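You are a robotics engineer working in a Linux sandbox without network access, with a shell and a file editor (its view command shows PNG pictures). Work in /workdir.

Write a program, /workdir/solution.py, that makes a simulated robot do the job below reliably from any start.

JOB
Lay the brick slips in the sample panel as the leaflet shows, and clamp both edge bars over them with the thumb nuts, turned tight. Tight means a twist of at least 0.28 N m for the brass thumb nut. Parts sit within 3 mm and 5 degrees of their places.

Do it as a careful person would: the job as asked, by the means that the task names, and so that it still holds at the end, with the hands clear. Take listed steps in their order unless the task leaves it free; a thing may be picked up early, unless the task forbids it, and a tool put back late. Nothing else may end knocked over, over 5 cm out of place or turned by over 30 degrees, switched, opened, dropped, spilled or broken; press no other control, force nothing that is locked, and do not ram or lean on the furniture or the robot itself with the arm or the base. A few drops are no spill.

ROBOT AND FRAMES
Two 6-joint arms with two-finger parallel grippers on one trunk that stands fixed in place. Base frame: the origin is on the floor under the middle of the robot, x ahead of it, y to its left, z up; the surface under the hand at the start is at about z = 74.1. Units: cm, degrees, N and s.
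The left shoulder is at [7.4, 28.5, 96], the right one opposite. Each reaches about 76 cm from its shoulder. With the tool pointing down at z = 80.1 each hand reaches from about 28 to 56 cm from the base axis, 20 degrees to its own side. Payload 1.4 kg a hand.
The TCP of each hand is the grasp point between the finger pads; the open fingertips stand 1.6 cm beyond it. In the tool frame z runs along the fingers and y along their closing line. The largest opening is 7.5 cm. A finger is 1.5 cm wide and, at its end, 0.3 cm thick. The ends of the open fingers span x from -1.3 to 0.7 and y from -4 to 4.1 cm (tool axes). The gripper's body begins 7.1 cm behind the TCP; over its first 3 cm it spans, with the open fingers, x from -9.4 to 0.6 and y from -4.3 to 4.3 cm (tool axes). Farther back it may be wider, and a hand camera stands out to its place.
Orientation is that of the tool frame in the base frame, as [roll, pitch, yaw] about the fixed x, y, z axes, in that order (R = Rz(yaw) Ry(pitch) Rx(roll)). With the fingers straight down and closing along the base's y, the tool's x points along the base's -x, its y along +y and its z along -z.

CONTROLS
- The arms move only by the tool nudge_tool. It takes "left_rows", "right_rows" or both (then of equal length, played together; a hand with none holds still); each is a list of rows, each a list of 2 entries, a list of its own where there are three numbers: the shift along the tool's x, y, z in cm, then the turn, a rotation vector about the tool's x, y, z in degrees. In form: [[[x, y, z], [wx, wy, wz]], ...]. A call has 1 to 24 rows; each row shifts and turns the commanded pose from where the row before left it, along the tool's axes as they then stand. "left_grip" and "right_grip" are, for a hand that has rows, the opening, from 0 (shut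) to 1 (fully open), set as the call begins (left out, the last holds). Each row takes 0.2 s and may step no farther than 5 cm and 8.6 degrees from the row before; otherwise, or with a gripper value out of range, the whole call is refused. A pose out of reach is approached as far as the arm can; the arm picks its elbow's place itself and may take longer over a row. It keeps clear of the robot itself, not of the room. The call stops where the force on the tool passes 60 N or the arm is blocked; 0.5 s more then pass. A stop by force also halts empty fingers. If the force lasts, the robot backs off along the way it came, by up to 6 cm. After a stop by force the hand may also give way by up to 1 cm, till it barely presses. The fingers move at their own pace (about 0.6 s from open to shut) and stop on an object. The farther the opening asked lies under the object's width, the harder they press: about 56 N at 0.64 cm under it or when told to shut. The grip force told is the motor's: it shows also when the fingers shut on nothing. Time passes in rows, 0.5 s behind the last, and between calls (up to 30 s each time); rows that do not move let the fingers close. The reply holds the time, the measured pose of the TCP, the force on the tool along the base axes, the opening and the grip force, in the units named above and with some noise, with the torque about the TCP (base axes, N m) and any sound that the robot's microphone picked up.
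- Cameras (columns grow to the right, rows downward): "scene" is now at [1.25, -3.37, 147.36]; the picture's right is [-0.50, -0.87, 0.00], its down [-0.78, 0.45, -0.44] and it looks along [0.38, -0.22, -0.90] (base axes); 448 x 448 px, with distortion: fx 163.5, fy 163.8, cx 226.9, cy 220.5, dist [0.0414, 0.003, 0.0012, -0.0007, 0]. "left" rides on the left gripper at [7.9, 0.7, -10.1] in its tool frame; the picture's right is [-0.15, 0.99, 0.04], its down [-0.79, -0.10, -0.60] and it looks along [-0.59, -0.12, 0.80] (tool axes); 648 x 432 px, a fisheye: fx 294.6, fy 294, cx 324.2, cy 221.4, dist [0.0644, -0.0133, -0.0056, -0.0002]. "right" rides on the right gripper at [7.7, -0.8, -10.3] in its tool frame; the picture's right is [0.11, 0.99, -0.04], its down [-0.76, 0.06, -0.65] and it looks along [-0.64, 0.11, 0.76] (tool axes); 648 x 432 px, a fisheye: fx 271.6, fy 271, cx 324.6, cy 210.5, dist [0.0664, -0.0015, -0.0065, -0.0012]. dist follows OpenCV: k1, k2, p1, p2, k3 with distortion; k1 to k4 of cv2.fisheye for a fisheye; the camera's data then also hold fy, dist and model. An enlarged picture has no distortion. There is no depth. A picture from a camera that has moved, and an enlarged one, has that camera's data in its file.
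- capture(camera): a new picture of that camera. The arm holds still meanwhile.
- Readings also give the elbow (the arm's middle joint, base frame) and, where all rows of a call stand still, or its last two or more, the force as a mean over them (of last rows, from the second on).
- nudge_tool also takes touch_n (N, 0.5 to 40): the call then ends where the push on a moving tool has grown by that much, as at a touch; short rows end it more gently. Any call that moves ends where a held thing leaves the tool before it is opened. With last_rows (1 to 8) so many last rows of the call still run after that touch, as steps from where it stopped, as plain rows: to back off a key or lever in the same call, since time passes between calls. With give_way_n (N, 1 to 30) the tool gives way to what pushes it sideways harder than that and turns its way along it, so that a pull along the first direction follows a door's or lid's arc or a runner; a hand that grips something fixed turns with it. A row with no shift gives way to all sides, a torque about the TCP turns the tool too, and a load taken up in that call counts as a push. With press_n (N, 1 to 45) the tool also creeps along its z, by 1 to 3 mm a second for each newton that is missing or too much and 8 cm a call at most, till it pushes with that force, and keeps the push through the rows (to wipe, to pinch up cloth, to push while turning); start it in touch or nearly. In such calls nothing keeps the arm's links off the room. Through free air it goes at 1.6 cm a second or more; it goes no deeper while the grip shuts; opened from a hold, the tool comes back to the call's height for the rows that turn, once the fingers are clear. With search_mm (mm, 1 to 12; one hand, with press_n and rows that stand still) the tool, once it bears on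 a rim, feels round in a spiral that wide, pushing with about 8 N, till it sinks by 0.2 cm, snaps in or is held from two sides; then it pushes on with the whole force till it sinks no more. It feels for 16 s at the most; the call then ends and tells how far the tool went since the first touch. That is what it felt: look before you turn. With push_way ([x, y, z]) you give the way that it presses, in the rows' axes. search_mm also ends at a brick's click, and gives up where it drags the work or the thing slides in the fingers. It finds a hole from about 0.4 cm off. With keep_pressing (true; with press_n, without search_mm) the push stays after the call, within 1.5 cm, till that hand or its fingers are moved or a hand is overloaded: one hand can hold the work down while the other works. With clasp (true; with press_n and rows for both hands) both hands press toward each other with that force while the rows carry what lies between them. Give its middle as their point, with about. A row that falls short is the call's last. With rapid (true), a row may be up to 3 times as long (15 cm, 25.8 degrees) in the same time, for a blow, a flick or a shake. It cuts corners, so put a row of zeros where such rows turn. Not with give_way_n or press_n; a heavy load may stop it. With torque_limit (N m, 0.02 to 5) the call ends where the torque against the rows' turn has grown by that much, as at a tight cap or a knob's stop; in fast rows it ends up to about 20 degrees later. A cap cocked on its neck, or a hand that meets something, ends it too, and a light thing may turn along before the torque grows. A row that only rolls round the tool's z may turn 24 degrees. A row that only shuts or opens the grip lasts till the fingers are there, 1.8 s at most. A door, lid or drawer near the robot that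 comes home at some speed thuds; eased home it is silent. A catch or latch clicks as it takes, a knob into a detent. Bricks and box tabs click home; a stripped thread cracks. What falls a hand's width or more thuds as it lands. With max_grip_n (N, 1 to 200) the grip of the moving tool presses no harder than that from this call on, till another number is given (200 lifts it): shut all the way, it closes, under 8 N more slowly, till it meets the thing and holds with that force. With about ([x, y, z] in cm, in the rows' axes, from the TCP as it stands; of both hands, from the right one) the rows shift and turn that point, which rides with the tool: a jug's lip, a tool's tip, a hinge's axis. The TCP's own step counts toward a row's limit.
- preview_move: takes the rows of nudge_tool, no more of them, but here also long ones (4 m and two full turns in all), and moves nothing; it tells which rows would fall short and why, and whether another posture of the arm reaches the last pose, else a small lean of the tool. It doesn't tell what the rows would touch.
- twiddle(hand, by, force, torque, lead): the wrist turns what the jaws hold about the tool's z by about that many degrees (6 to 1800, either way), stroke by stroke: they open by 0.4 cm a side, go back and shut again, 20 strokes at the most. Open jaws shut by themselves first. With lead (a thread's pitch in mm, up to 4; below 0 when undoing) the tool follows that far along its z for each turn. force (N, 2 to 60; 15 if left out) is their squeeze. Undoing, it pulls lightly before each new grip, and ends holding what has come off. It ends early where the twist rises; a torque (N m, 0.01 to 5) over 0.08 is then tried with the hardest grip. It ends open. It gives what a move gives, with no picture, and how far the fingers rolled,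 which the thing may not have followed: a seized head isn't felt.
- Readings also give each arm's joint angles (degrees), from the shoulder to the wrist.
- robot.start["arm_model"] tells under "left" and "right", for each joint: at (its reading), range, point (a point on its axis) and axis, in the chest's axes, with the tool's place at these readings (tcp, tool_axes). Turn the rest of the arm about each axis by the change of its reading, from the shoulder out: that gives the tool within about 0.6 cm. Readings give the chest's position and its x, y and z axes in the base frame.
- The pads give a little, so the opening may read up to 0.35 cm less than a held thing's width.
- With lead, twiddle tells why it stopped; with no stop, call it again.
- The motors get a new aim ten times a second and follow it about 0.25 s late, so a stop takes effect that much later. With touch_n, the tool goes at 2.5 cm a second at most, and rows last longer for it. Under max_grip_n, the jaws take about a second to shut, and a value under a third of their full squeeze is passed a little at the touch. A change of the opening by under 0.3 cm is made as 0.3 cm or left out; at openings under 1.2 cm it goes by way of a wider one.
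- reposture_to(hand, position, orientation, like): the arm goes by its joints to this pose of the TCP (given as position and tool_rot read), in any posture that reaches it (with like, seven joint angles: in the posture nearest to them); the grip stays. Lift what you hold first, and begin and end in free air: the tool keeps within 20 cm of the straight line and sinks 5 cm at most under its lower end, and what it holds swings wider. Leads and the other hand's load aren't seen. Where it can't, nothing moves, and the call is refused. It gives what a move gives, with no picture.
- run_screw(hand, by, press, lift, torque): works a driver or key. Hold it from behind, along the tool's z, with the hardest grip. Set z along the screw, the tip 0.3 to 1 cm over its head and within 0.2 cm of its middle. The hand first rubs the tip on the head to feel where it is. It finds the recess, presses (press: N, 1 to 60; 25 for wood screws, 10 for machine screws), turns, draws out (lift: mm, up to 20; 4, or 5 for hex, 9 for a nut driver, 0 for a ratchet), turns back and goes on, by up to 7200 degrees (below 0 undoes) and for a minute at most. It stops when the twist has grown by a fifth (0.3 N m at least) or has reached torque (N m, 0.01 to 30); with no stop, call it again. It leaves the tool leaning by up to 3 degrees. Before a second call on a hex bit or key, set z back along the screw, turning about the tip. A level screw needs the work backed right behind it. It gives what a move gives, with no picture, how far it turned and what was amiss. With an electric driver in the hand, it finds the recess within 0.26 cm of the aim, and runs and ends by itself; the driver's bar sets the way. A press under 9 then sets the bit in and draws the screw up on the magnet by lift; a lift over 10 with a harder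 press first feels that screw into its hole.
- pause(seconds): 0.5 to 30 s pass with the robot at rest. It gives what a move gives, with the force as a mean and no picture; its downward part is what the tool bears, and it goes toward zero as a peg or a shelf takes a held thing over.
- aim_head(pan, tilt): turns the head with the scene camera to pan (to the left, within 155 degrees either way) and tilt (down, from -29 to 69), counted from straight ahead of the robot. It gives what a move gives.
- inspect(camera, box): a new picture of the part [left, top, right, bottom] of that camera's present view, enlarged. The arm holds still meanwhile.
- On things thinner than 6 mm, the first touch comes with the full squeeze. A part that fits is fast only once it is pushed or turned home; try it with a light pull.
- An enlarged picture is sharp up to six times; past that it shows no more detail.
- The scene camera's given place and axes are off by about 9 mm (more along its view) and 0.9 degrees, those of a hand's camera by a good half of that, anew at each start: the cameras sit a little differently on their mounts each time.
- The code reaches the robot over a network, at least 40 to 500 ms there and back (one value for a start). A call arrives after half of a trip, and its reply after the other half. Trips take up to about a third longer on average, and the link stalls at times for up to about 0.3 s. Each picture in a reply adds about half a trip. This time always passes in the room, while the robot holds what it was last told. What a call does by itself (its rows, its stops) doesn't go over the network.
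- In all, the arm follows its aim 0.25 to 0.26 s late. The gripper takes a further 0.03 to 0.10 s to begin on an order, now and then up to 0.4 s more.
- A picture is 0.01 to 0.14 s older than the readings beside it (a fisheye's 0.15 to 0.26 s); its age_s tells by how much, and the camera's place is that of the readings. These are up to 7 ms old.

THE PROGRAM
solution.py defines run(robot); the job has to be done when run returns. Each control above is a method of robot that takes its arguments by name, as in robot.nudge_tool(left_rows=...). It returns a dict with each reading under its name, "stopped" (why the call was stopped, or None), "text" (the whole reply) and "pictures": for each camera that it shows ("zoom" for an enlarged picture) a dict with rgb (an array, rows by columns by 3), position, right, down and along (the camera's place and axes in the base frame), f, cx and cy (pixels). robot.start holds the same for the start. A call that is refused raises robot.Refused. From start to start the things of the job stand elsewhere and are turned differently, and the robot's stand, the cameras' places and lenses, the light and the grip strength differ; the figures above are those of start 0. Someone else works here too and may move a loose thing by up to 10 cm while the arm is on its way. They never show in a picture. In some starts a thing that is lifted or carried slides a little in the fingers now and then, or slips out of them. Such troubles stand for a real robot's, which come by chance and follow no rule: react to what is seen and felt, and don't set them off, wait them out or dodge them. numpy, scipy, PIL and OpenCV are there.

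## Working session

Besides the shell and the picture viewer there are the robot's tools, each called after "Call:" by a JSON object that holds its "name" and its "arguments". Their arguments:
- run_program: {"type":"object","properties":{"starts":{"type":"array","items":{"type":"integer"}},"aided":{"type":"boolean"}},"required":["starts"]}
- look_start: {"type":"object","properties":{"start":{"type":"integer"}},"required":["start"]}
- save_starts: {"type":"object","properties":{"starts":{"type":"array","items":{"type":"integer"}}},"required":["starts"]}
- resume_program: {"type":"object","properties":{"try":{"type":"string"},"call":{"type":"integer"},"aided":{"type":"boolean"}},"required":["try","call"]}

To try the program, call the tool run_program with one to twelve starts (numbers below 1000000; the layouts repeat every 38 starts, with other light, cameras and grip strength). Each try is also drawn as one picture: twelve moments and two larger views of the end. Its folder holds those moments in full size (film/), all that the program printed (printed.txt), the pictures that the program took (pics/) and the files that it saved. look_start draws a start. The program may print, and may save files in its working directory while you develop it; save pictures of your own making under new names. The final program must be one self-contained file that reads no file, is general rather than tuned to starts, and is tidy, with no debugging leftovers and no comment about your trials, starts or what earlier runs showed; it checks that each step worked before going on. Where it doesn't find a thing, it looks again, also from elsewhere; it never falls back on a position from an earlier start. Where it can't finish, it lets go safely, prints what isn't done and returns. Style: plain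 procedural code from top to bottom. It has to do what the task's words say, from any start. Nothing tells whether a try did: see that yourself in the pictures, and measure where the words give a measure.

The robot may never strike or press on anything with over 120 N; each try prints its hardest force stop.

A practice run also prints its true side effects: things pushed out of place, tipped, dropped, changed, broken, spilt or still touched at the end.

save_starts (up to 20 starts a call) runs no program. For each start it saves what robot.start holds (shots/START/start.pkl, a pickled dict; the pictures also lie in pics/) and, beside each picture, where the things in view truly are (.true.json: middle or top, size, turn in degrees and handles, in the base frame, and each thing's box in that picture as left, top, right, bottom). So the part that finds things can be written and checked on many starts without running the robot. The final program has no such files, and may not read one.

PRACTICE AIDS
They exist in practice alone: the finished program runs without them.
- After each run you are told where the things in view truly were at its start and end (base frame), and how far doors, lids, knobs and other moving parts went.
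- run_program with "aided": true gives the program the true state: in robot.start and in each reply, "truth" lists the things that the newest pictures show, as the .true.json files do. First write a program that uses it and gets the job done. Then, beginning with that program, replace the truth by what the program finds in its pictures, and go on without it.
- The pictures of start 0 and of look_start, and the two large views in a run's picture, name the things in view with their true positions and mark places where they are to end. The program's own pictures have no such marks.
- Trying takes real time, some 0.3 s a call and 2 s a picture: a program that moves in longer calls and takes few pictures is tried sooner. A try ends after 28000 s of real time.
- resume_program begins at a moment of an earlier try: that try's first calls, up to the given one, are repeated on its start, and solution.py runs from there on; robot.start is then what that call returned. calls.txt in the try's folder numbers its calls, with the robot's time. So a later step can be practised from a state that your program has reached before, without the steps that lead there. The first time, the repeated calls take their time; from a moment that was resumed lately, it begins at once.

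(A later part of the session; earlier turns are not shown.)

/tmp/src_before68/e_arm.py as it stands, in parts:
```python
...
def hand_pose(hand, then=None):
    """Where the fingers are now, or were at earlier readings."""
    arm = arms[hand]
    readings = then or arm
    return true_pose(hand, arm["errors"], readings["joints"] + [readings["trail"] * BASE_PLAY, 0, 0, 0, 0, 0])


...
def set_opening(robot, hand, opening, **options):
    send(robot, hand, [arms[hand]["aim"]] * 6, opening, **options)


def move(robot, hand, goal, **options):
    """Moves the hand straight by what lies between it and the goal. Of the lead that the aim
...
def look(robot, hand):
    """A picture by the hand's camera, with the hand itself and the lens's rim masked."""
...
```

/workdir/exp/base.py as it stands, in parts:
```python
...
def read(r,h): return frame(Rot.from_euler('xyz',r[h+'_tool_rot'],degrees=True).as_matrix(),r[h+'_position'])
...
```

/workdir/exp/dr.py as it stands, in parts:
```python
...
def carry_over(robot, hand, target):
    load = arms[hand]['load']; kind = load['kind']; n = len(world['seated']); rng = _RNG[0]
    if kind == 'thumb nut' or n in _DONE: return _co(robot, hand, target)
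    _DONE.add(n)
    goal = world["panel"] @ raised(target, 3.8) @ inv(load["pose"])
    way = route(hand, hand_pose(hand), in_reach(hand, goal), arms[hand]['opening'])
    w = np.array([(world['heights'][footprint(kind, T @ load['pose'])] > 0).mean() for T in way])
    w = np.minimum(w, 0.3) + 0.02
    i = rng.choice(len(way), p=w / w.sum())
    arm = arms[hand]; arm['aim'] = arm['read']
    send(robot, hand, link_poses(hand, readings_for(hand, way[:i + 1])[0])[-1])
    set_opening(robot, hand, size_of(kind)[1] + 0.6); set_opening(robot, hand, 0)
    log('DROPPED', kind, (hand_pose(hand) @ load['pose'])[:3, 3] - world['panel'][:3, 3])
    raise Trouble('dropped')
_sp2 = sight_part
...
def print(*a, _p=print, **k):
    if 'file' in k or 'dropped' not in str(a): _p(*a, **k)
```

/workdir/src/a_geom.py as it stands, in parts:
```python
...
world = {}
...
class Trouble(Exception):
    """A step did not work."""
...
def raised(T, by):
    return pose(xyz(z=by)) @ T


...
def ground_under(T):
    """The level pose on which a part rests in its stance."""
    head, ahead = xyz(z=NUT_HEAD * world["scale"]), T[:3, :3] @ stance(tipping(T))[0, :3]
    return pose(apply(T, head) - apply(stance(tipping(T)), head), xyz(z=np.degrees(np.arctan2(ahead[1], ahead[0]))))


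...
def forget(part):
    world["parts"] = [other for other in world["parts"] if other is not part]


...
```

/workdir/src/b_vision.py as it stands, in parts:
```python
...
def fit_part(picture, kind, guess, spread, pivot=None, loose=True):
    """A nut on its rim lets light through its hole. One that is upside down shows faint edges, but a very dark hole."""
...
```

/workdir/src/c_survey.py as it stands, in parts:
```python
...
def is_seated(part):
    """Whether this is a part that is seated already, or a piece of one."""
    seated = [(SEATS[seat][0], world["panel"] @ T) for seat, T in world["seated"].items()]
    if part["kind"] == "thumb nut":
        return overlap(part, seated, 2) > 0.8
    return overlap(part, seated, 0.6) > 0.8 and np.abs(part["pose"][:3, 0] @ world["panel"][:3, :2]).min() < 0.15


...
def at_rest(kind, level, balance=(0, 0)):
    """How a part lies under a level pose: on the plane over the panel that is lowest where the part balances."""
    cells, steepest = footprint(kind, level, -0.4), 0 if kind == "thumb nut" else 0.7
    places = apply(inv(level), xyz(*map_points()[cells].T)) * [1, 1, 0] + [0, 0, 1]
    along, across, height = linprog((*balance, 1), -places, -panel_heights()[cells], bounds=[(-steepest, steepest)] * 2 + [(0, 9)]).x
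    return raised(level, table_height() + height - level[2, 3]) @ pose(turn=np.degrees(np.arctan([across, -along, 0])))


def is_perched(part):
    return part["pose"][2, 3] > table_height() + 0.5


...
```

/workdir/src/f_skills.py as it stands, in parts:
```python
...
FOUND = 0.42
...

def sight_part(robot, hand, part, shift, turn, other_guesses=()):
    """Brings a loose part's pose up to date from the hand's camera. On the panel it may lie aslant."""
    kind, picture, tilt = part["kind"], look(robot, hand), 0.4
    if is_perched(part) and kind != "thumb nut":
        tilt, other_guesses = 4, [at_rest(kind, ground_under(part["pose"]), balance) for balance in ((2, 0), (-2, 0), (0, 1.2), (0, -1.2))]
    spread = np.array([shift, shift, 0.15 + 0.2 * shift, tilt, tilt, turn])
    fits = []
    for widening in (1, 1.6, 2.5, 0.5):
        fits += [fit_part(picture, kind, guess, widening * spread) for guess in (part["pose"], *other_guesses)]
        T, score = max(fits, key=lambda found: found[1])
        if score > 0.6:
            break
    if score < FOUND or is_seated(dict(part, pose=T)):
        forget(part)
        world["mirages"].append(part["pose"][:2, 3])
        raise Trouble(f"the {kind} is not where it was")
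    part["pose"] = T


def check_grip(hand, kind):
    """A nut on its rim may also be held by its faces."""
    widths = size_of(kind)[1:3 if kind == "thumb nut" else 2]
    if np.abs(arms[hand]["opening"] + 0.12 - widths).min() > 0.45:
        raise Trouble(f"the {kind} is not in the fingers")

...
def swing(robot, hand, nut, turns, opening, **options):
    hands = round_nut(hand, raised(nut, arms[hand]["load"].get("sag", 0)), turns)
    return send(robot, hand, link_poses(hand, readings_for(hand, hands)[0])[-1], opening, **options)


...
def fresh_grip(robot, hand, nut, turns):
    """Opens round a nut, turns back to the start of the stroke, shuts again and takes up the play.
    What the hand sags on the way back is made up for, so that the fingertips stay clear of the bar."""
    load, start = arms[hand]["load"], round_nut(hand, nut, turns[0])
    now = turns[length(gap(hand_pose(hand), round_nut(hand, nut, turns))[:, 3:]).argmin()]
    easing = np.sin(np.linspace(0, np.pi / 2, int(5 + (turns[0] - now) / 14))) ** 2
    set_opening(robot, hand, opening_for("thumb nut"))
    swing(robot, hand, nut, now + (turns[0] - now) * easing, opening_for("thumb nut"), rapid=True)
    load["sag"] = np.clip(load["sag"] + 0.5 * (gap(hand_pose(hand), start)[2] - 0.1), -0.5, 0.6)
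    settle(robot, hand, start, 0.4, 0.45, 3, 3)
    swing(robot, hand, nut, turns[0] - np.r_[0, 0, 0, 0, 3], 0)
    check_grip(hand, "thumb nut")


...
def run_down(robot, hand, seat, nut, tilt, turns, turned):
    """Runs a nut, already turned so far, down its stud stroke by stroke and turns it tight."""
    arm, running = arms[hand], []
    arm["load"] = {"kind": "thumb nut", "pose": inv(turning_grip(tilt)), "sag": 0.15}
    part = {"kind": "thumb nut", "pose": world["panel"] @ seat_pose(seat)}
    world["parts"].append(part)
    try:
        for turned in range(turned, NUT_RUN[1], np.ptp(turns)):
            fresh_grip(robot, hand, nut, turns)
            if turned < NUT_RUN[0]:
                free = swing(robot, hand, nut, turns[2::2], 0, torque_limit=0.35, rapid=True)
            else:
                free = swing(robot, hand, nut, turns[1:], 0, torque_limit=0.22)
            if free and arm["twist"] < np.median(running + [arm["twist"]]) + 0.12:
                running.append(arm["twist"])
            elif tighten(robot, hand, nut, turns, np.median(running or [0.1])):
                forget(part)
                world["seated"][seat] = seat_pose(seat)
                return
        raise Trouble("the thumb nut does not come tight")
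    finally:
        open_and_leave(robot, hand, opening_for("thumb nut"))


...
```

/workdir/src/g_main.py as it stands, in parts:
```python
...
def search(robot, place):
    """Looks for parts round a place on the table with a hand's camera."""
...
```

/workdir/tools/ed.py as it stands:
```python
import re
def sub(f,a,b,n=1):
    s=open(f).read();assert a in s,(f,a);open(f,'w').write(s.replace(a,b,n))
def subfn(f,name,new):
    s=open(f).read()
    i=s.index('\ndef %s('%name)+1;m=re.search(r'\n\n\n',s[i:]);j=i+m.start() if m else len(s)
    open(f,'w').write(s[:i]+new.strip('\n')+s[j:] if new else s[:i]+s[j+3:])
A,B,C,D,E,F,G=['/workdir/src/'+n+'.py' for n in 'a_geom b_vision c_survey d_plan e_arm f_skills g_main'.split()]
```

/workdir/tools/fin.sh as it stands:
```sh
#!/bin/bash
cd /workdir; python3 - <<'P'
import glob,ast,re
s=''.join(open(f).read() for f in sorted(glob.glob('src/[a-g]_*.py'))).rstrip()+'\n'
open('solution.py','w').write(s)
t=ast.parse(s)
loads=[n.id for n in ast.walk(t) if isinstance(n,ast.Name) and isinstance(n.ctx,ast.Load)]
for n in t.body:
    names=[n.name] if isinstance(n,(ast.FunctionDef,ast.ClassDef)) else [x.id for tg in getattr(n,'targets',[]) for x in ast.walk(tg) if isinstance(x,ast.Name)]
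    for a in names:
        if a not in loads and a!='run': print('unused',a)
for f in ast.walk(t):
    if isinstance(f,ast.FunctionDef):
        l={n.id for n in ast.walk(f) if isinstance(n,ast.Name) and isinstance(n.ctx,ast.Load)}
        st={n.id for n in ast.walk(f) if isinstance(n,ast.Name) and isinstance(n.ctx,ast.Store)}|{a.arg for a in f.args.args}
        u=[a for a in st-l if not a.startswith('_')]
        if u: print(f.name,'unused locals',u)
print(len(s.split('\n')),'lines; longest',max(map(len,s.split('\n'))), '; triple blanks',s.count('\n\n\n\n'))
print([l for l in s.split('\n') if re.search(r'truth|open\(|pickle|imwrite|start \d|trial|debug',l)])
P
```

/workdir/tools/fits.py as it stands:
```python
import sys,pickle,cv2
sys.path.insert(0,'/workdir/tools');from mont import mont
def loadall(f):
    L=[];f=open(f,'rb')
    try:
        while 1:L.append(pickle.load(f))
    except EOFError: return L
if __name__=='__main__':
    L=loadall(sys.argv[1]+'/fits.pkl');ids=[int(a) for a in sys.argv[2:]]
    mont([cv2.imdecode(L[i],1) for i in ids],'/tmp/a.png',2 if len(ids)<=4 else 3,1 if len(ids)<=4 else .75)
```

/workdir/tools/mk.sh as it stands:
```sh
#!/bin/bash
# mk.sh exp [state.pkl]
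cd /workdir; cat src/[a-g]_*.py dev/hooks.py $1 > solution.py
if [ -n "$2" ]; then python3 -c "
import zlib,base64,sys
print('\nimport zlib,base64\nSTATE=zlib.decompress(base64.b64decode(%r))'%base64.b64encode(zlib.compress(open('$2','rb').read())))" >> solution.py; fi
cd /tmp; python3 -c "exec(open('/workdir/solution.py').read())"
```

```bash
cd /workdir && python3 - <<'P'
import glob,re,numpy as np
np.set_printoptions(precision=2,suppress=True)
for f in sorted(glob.glob('runs/07[01]*/out.txt')):
    z=[];g=[]
    for l in open(f):
        m=re.search(r'swing (True|False) \d+ \S+ \[([^\]]*)\] Tz \S+ (\S+)',l)
        if m: (z if float(m[3])>3.3 else g).append(float(m[2].split()[2]))
    print(f.split('/')[1],len(z),'open',np.percentile(z,[0,5,50,95,100]),'shut',np.percentile(g,[0,5,50,95,100]))
P
for r in 565 583; do echo "=== $r"; grep -nE -B14 -A1 "TROUBLE in (seat_one)|passed its limit" runs/071_start$r/out.txt | grep -v "fit#.*fit_panel" | cut -c1-175; done; grep -h "TIGHTEN" runs/071_*/out.txt
```

```text
070_start1022 27 open [-0.77 -0.74 -0.39 -0.12 -0.11] shut [-0.53 -0.51 -0.27 -0.09  0.06]
070_start507 22 open [-0.41 -0.39 -0.18  0.13  0.15] shut [-0.44 -0.42 -0.21  0.07  0.09]
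070_start520 24 open [-0.55 -0.33  0.18  0.27  0.27] shut [-0.47 -0.47  0.12  0.23  0.26]
070_start527 58 open [-0.71 -0.66 -0.43 -0.2   0.07] shut [-0.55 -0.51 -0.32  0.    0.2 ]
070_start538 24 open [-0.53 -0.49 -0.32  0.03  0.04] shut [-0.51 -0.48 -0.2   0.01  0.04]
070_start544 41 open [-0.51 -0.08  0.1   0.33  0.35] shut [-0.21 -0.18  0.01  0.28  0.32]
070_start565 58 open [-0.34 -0.3  -0.    0.15  0.32] shut [-0.35 -0.31 -0.02  0.13  0.24]
070_start582 41 open [-0.52  0.07  0.31  0.68  0.81] shut [-0.18 -0.15  0.12  0.32  0.39]
071_start1022 26 open [-0.56 -0.18 -0.08  0.04  0.15] shut [-0.22 -0.21 -0.14  0.08  0.13]
071_start527 58 open [-0.4  -0.24 -0.1   0.    0.36] shut [-0.42 -0.4  -0.13  0.24  0.37]
071_start544 41 open [-0.67 -0.23 -0.09  0.1   0.51] shut [-0.42 -0.28 -0.15  0.33  0.35]
071_start565 59 open [-0.58 -0.21 -0.11  0.04  0.33] shut [-0.45 -0.28 -0.14  0.18  0.51]
071_start583 22 open [-0.64 -0.22 -0.1   0.14  0.29] shut [-0.26 -0.26 -0.12  0.09  0.23]
071_start60 38 open [-0.41 -0.2  -0.05  0.15  0.34] shut [-0.49 -0.46 -0.13  0.13  0.31]
=== 565
1045-[899 t1835]   swing True 1 144 [-0.31 -0.34 -0.14  0.8   1.43 -0.04] Tz 0.05 2.4 [4.5, -2.2, 2.0]
1046-[901 t1840]   swing True 1 192 [ 0.12 -0.72 -0.13  0.1   0.6  -0.13] Tz -0.04 4.0 [-2.8, 0.8, -1.4]
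1047-[902 t1841]   move [ 0.09  0.44 -0.06  0.1   0.09  0.35] lead [-0.08  0.88  0.41] [6.5, -3.3, -1.5]
1048-[903 t1842]   move [ 0.05  0.17  0.05  0.01 -0.   -0.05] lead [-0.03  0.76  0.46] [5.2, -2.6, -1.0]
1049-[903 t1842]   settle True 2 [ 0.05  0.17  0.12  0.01 -0.   -0.05]
1050-[904 t1844]   swing True 1 189 [-0.06 -0.17 -0.18  0.61  0.98  0.31] Tz 0.09 2.36 [-11.0, 5.1, -0.3]
1051-[905 t1846]   swing True 1 144 [-0.23 -0.22 -0.16  1.    1.35  0.26] Tz 0.18 2.36 [-8.6, 5.0, 0.2]
1052-[907 t1852]   swing True 1 192 [ 0.26 -0.86 -0.14  0.1   0.41 -0.16] Tz -0.03 4.04 [1.2, -0.2, -2.2]
1053-[908 t1854]   move [ 0.2   0.55 -0.18 -0.   -0.01  0.44] lead [-0.1   0.93  0.32] [9.5, -5.1, -1.0]
1054-[909 t1855]   move [ 0.08  0.15  0.21 -0.09 -0.1  -0.06] lead [-0.02  0.74  0.53] [-2.6, 0.1, -1.4]
1055-[909 t1855]   settle True 2 [ 0.08  0.15  0.17 -0.09 -0.1  -0.06]
1056-[910 t1857]   swing True 1 189 [-0.01 -0.89  0.51 -0.5   0.54 -0.56] Tz 0.05 0.0 [-7.9, 2.9, 0.1]
1057-[912 t1860]   move [ 0.01  0.14  0.47 -0.02 -0.3   0.1 ] lead [0.05 0.71 0.65] [-3.3, 1.3, -1.7]
1058-[912 t1860] TROUBLE in screw_on the thumb nut is not in the fingers
1059:[912 t1860] TROUBLE in seat_one the thumb nut is not in the fingers
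1060-[913 t1862]   move [-0.2   0.19 -0.43  0.23  0.48  0.  ] lead [-0.15  0.79  0.17] [-8.6, 3.7, -1.6]
=== 583
209-[125 t275]    fit#133 fit_part 0.44 [-0.24 -0.03  0.07  0.    0.01  0.15]
210-[126 t277]   move [ 0.29 -0.07  0.15 -0.02 -0.56 -0.58] lead [ 0.37 -0.09  0.16] [-3.3, -0.3, 0.8]
211-[127 t278]   move [-0.1  -0.02 -0.01  0.18 -0.09 -0.01] lead [ 0.29 -0.04  0.15] [-0.6, 0.3, 3.3]
212-[131 t289]   move [ 0.55 -0.46  0.31 -0.7  -0.82  0.11] lead [ 0.74 -0.17  0.39] [-0.4, 0.6, -3.1]
213-[131 t289]   DRAWN [  0.35 -11.97  -0.  ]
214-[132 t289]    fit#134 fit_part 0.89 [-0.65 -0.23  0.06  0.   -0.01  0.32]
215-[132 t289] SLID right yellow slip 9 [ -0. -12.   0.] [ 23.62 -41.95]
216-[132 t289] ADVANCE yellow slip
217-[133 t292]   travel right 1 [ 23.56 -44.06  81.73] [-47.  20. 122.  50.  93.  36.]
218-[134 t292]    fit#135 fit_part 0.09 [-1.38  0.04 -0.03 -0.   -0.    0.05]
219-[134 t292]    fit#136 fit_part 0.12 [-2.    0.04 -0.03 -0.   -0.04  0.05]
220-[134 t292]    fit#137 fit_part 0.10 [-1.39  0.04 -0.03 -0.01 -0.06  0.05]
221-[134 t292]    fit#138 fit_part 0.00 [-0.    0.04 -0.02 -0.   -0.    0.05]
222-[134 t292] TROUBLE in slide the yellow slip is not where it was
223:[134 t292] TROUBLE in seat_one the yellow slip is not where it was
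224-[135 t294]   move [ 0.23 -0.24  0.3  -0.98 -0.92  0.08] lead [ 0.19 -0.29  0.32] [-1.1, 1.4, -2.9]
--
486-[358 t698]   move [-0.14  0.03  0.02  0.18  0.05  0.28] lead [-0.04 -0.48  0.3 ] [3.2, -3.9, -2.3]
487-[359 t700]   move [-0.14  0.01  0.03  0.05  0.29 -0.71] lead [-0.04 -0.28  0.33] [5.1, -4.1, -2.5]
488-[360 t701]   move [ 0.13 -0.14  0.17 -0.18 -0.47  0.45] lead [ 0.1  -0.43  0.51] [0.4, -0.4, -2.2]
489-[360 t701]   settle False 4 [ 0.13 -0.14  0.21 -0.18 -0.47  0.45]
490-[361 t701]    fit#248 fit_part 0.66 [-0.   -0.    0.   -0.    0.64  0.  ]
492-[362 t702]   move [ 0.01 -0.12 -0.15  0.23 -0.03 -0.41] lead [ 0.11 -0.54  0.36] [-4.3, 5.6, -2.0]
493-[363 t704]   move [ 0.    0.01 -0.09 -0.06 -0.17  0.21] lead [ 0.12 -0.53  0.27] [-4.2, 4.3, -1.7]
494-[363 t704]   settle True 2 [ 0.    0.01  0.02 -0.06 -0.17  0.21]
495-[363 t704]   lined 19 [ 0.   -0.02 -0.02 -0.17  0.06 -0.21] true [ 0.05 -0.06  0.19  1.  ]
496-[364 t705]   move [-0.2   0.23 -0.25  0.3   0.35  0.16] lead [-0.08 -0.3   0.02] [2.0, -0.9, -1.3]
497-[365 t707] STOP nudge_tool stopped in row 2 (left hand): the held thing left the tool; the commanded pose is now the measured one
498-[365 t707]   move [ 0.07 -0.03  0.11 -0.08  0.05 -0.3 ] lead [0. 0. 0.] [0.9, -0.2, 0.7]
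499-[366 t707] TROUBLE in seat_load the half slip is not in the fingers
500:[366 t707] TROUBLE in seat_one the half slip is not in the fingers
501-[367 t709]   move [ 0.11  0.03  0.   -0.18 -0.32  0.07] lead [-0.03 -0.11 -0.  ] [-0.9, 1.3, -1.6]
[587 t1144] TIGHTEN True 9 0.07 0.6
[689 t1389] TIGHTEN True 8 0.08 0.55
[640 t1171] TIGHTEN True 14 0.1 0.57
[894 t1672] TIGHTEN True 13 0.08 0.54
[608 t1074] TIGHTEN True 10 0.07 0.58
[768 t1398] TIGHTEN True 8 0.09 0.64
[660 t1319] TIGHTEN True 15 0.08 0.56
[935 t1910] TIGHTEN True 6 0.1 0.64
[660 t1293] TIGHTEN True 6 0.09 0.54
[740 t1486] TIGHTEN True 7 0.08 0.53
[615 t1224] TIGHTEN True 7 0.08 0.68
[777 t1600] TIGHTEN True 7 0.06 0.63
```

```bash
cd /workdir && python3 - <<'P'
exec(open('tools/ed.py').read())
sub(F,'''    swing(robot, hand, nut, turns[0] - np.r_[0, 0, 0, 0, 3], 0)
''','''    set_opening(robot, hand, 0)
    swing(robot, hand, nut, turns[0] - np.r_[0, 3], 0)
''')
sub(F,'"sag": 0.15}','"sag": 0.35}')
P
sed -n 223,236p runs/071_start583/out.txt | grep -E "SURVEY|SLID|PICKED" | cut -c1-420; python3 tools/fits.py runs/071_start583 134 135; cat exp/dr.py
```

```text
[141 t301] SURVEY [1] [ 37.99 -15.01  73.5 ] [('h', [61.8, -40.2]), ('h', [34.1, 34.2]), ('h', [49.7, -56.1]), ('r', [31.6, 23.9]), ('e', [22.6, -4.5]), ('e', [32.0, -50.7]), ('r', [33.8, 15.7]), ('y', [23.4, -41.7]), ('t', [58.4, -47.4]), ('h', [52.0, 30.6]), ('t', [50.7, 12.5])] 
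[150 t327] SLID right yellow slip 9 [ -1.15 -10.94   0.  ] [ 22.72 -53.59]

_co = carry_over; _DONE = set(); _RNG = [None]; _K = [0]
def true_loose(kind):
    P = [x for x in _LAST.get('truth') or [] if x['name'] == 'sample panel'] or [_LAST['pan']]; _LAST['pan'] = P[0]
    out = []
    for x in _LAST.get('truth') or []:
        if NAMES.get(x['name']) == kind:
            out.append((np.array(x['centre']) - P[0]['centre'][:2].__add__([P[0]['foot_top_z'][0]]), x['yaw'], x['tilt']))
    return out
def carry_over(robot, hand, target):
    load = arms[hand]['load']; kind = load['kind']; n = len(world['seated']); rng = _RNG[0]
    if kind == 'thumb nut' or n in _DONE: return _co(robot, hand, target)
    _DONE.add(n)
    goal = world["panel"] @ raised(target, 3.8) @ inv(load["pose"])
    way = route(hand, hand_pose(hand), in_reach(hand, goal), arms[hand]['opening'])
    w = np.array([(world['heights'][footprint(kind, T @ load['pose'])] > 0).mean() for T in way])
    w = np.minimum(w, 0.3) + 0.02
    i = rng.choice(len(way), p=w / w.sum())
    arm = arms[hand]; arm['aim'] = arm['read']
    send(robot, hand, link_poses(hand, readings_for(hand, way[:i + 1])[0])[-1])
    set_opening(robot, hand, size_of(kind)[1] + 0.6); set_opening(robot, hand, 0)
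    log('DROPPED', kind, (hand_pose(hand) @ load['pose'])[:3, 3] - world['panel'][:3, 3])
    raise Trouble('dropped')
_sp2 = sight_part
def sight_part(robot, h, part, *a):
    if part['kind'] == 'thumb nut' or not world['failures']: return _sp2(robot, h, part, *a)
    guess = part['pose']; n0 = len(_FITS)
    def show(T): return '%s yaw %.0f tilt %.0f' % (apply(T, xyz(z=size_of(part['kind'])[2] / 2)) - world['panel'][:3, 3], np.degrees(np.arctan2(T[1, 0], T[0, 0])), slant(T))
    try: _sp2(robot, h, part, *a)
    finally:
        t = sorted(true_loose(part['kind']), key=lambda t: length(t[0] + world['panel'][:3, 3] - guess[:3, 3]))[:1]
        log('SIGHT #%d-%d' % (n0, len(_FITS) - 1), 'guess', show(guess), '| got', show(part['pose']), '| true', *(t[0] if t else ()))
_sv2 = survey
def survey(robot):
    if world['failures']: pickle.dump((_N[0], {k: v for k, v in world.items() if k not in ('heights', 'heights with margin')}), gzip.open('surveys.pkl.gz', 'ab'))
    _sv2(robot)
class Enough(BaseException): pass
_so2 = seat_one
def seat_one(robot, kind):
    if kind == 'thumb nut': raise Enough
    _so2(robot, kind)
_run = run
def run(robot):
    _RNG[0] = np.random.default_rng(int(robot.start['pictures']['scene']['f'] * 10))
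    with suppress(Enough): _run(Spy(robot))
def print(*a, _p=print, **k):
    if 'file' in k or 'dropped' not in str(a): _p(*a, **k)
```

View /tmp/a.png

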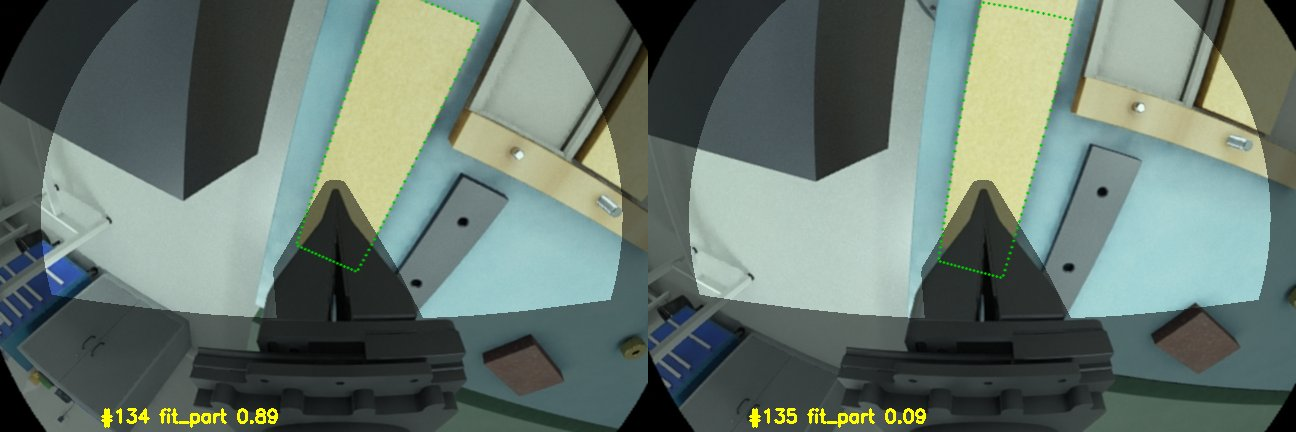

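```bash
cd /workdir && python3 - <<'P'
exec(open('tools/ed.py').read())
subfn(F,'sight_part','''
def sight_part(robot, hand, part, shift, turn, other_guesses=()):
    """Brings a loose part's pose up to date from the hand's camera. On the panel it may lie aslant.
    If it isn't found, as when neither of its ends shows, the hand looks again from higher up."""
    kind, tilt = part["kind"], 0.4
    if is_perched(part) and kind != "thumb nut":
        tilt, other_guesses = 4, [at_rest(kind, ground_under(part["pose"]), balance) for balance in ((2, 0), (-2, 0), (0, 1.2), (0, -1.2))]
    spread = np.array([shift, shift, 0.15 + 0.2 * shift, tilt, tilt, turn])
    for rise in (0, 5):
        if rise:
            move(robot, hand, raised(hand_pose(hand), rise))
        picture, fits = look(robot, hand), []
        for widening in (1, 1.6, 2.5, 0.5):
            fits += [fit_part(picture, kind, guess, widening * spread) for guess in (part["pose"], *other_guesses)]
            T, score = max(fits, key=lambda found: found[1])
            if score > 0.6:
                break
        if score > FOUND and not is_seated(dict(part, pose=T)):
            part["pose"] = T
            return
    forget(part)
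    world["mirages"].append(part["pose"][:2, 3])
    raise Trouble(f"the {kind} is not where it was")
''')
P
tools/fin.sh && tools/mk.sh exp/dr.py
```

```text
1988 lines; longest 157 ; triple blanks 0
[]
```

```bash
cd /workdir && ls runs | tail -3 && tail -3 solution.py && grep -n "for rise in (0, 5)\|\"sag\": 0.35" src/f_skills.py
```

```text
071_start565
071_start583
071_start60
    with suppress(Enough): _run(Spy(robot))
def print(*a, _p=print, **k):
    if 'file' in k or 'dropped' not in str(a): _p(*a, **k)
26:    for rise in (0, 5):
350:    arm["load"] = {"kind": "thumb nut", "pose": inv(turning_grip(tilt)), "sag": 0.35}
```

```bash
cd /workdir && tools/fin.sh && cp solution.py ends/final_v4.py && md5sum solution.py && tail -3 solution.py && cat tools/ends.py && head -c 400 ends/067.txt
```

```text
1988 lines; longest 157 ; triple blanks 0
[]
721c12427233dd0850a24c6b579c5822  solution.py
                park(robot, hand)
    undone = [f"{len(open_seats(kind))} x {kind}" for kind in KINDS if open_seats(kind)]
    print("Not done: " + ", ".join(undone) if undone else "The panel is laid and both thumb nuts are tight.")
import sys,json,glob
exec(open('/workdir/src/a_geom.py').read())
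for l in open('/workdir/ends/%s.txt'%sys.argv[1]):
    s,*r=l.split(); r=np.array([eval(x) for x in r],float); s=int(s)
    size=[t['size'] for f in glob.glob(f'/workdir/shots/{s%38}/pics/*.true.json') for t in json.load(open(f))['things'] if t['name']=='sample panel'][0]
    world['scale']=k=size[0]/45.2
    d=r[11]-r[12]; yaw=np.degrees(np.arctan2(d[1],d[0]))
    P=pose(r[0,:3]-(0,0,size[2]/2),(0,0,yaw)); out=[];ang=[]
    idx={'yellow slip':r[1:3],'red slip':r[3:5],'half slip':r[5:9],'edge bar':r[9:11],'thumb nut':r[11:13]}
    for i,(kind,_,turn) in enumerate(SEATS):
        e=length(apply(inv(P@seat_pose(i)),idx[kind][:,:3])-xyz(z=size_of(kind)[2]/2)); j=e.argmin(); out.append(10*e[j])
        if kind!='thumb nut': ang.append(abs((idx[kind][j,3]-yaw+90)%180-90))
    print(s,'mm',np.round(out,1),'max',round(max(out),1),'deg',round(max(ang),1))
1023 43.9,-19.0,76.1,-92 44.2,-8.6,75.8,88 43.6,-29.6,75.8,88 37.0,-18.7,75.8,-92 50.7,-19.3,75.8,-92 51.3,-3.5,75.8,-92 37.4,-3.1,75.8,-92 50.1,-34.9,75.8,88 36.4,-34.6,75.8,-92 43.1,-40.9,77.1,-92 44.6,2.8,77.1,88 44.6,2.8,78.4,179 43.1,-40.9,78.4,37
1024 46.1,-17.8,76.8,-91 46.3,-8.0,76.5,-91 45.9,-27.7,76.5,89 52.5,-18.0,76.5,-91 39.5,-17.6,76.5,-91 52.9,-3.2,76.5,89 39.9,-3.0,76.5,-91 39.3,-3
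```

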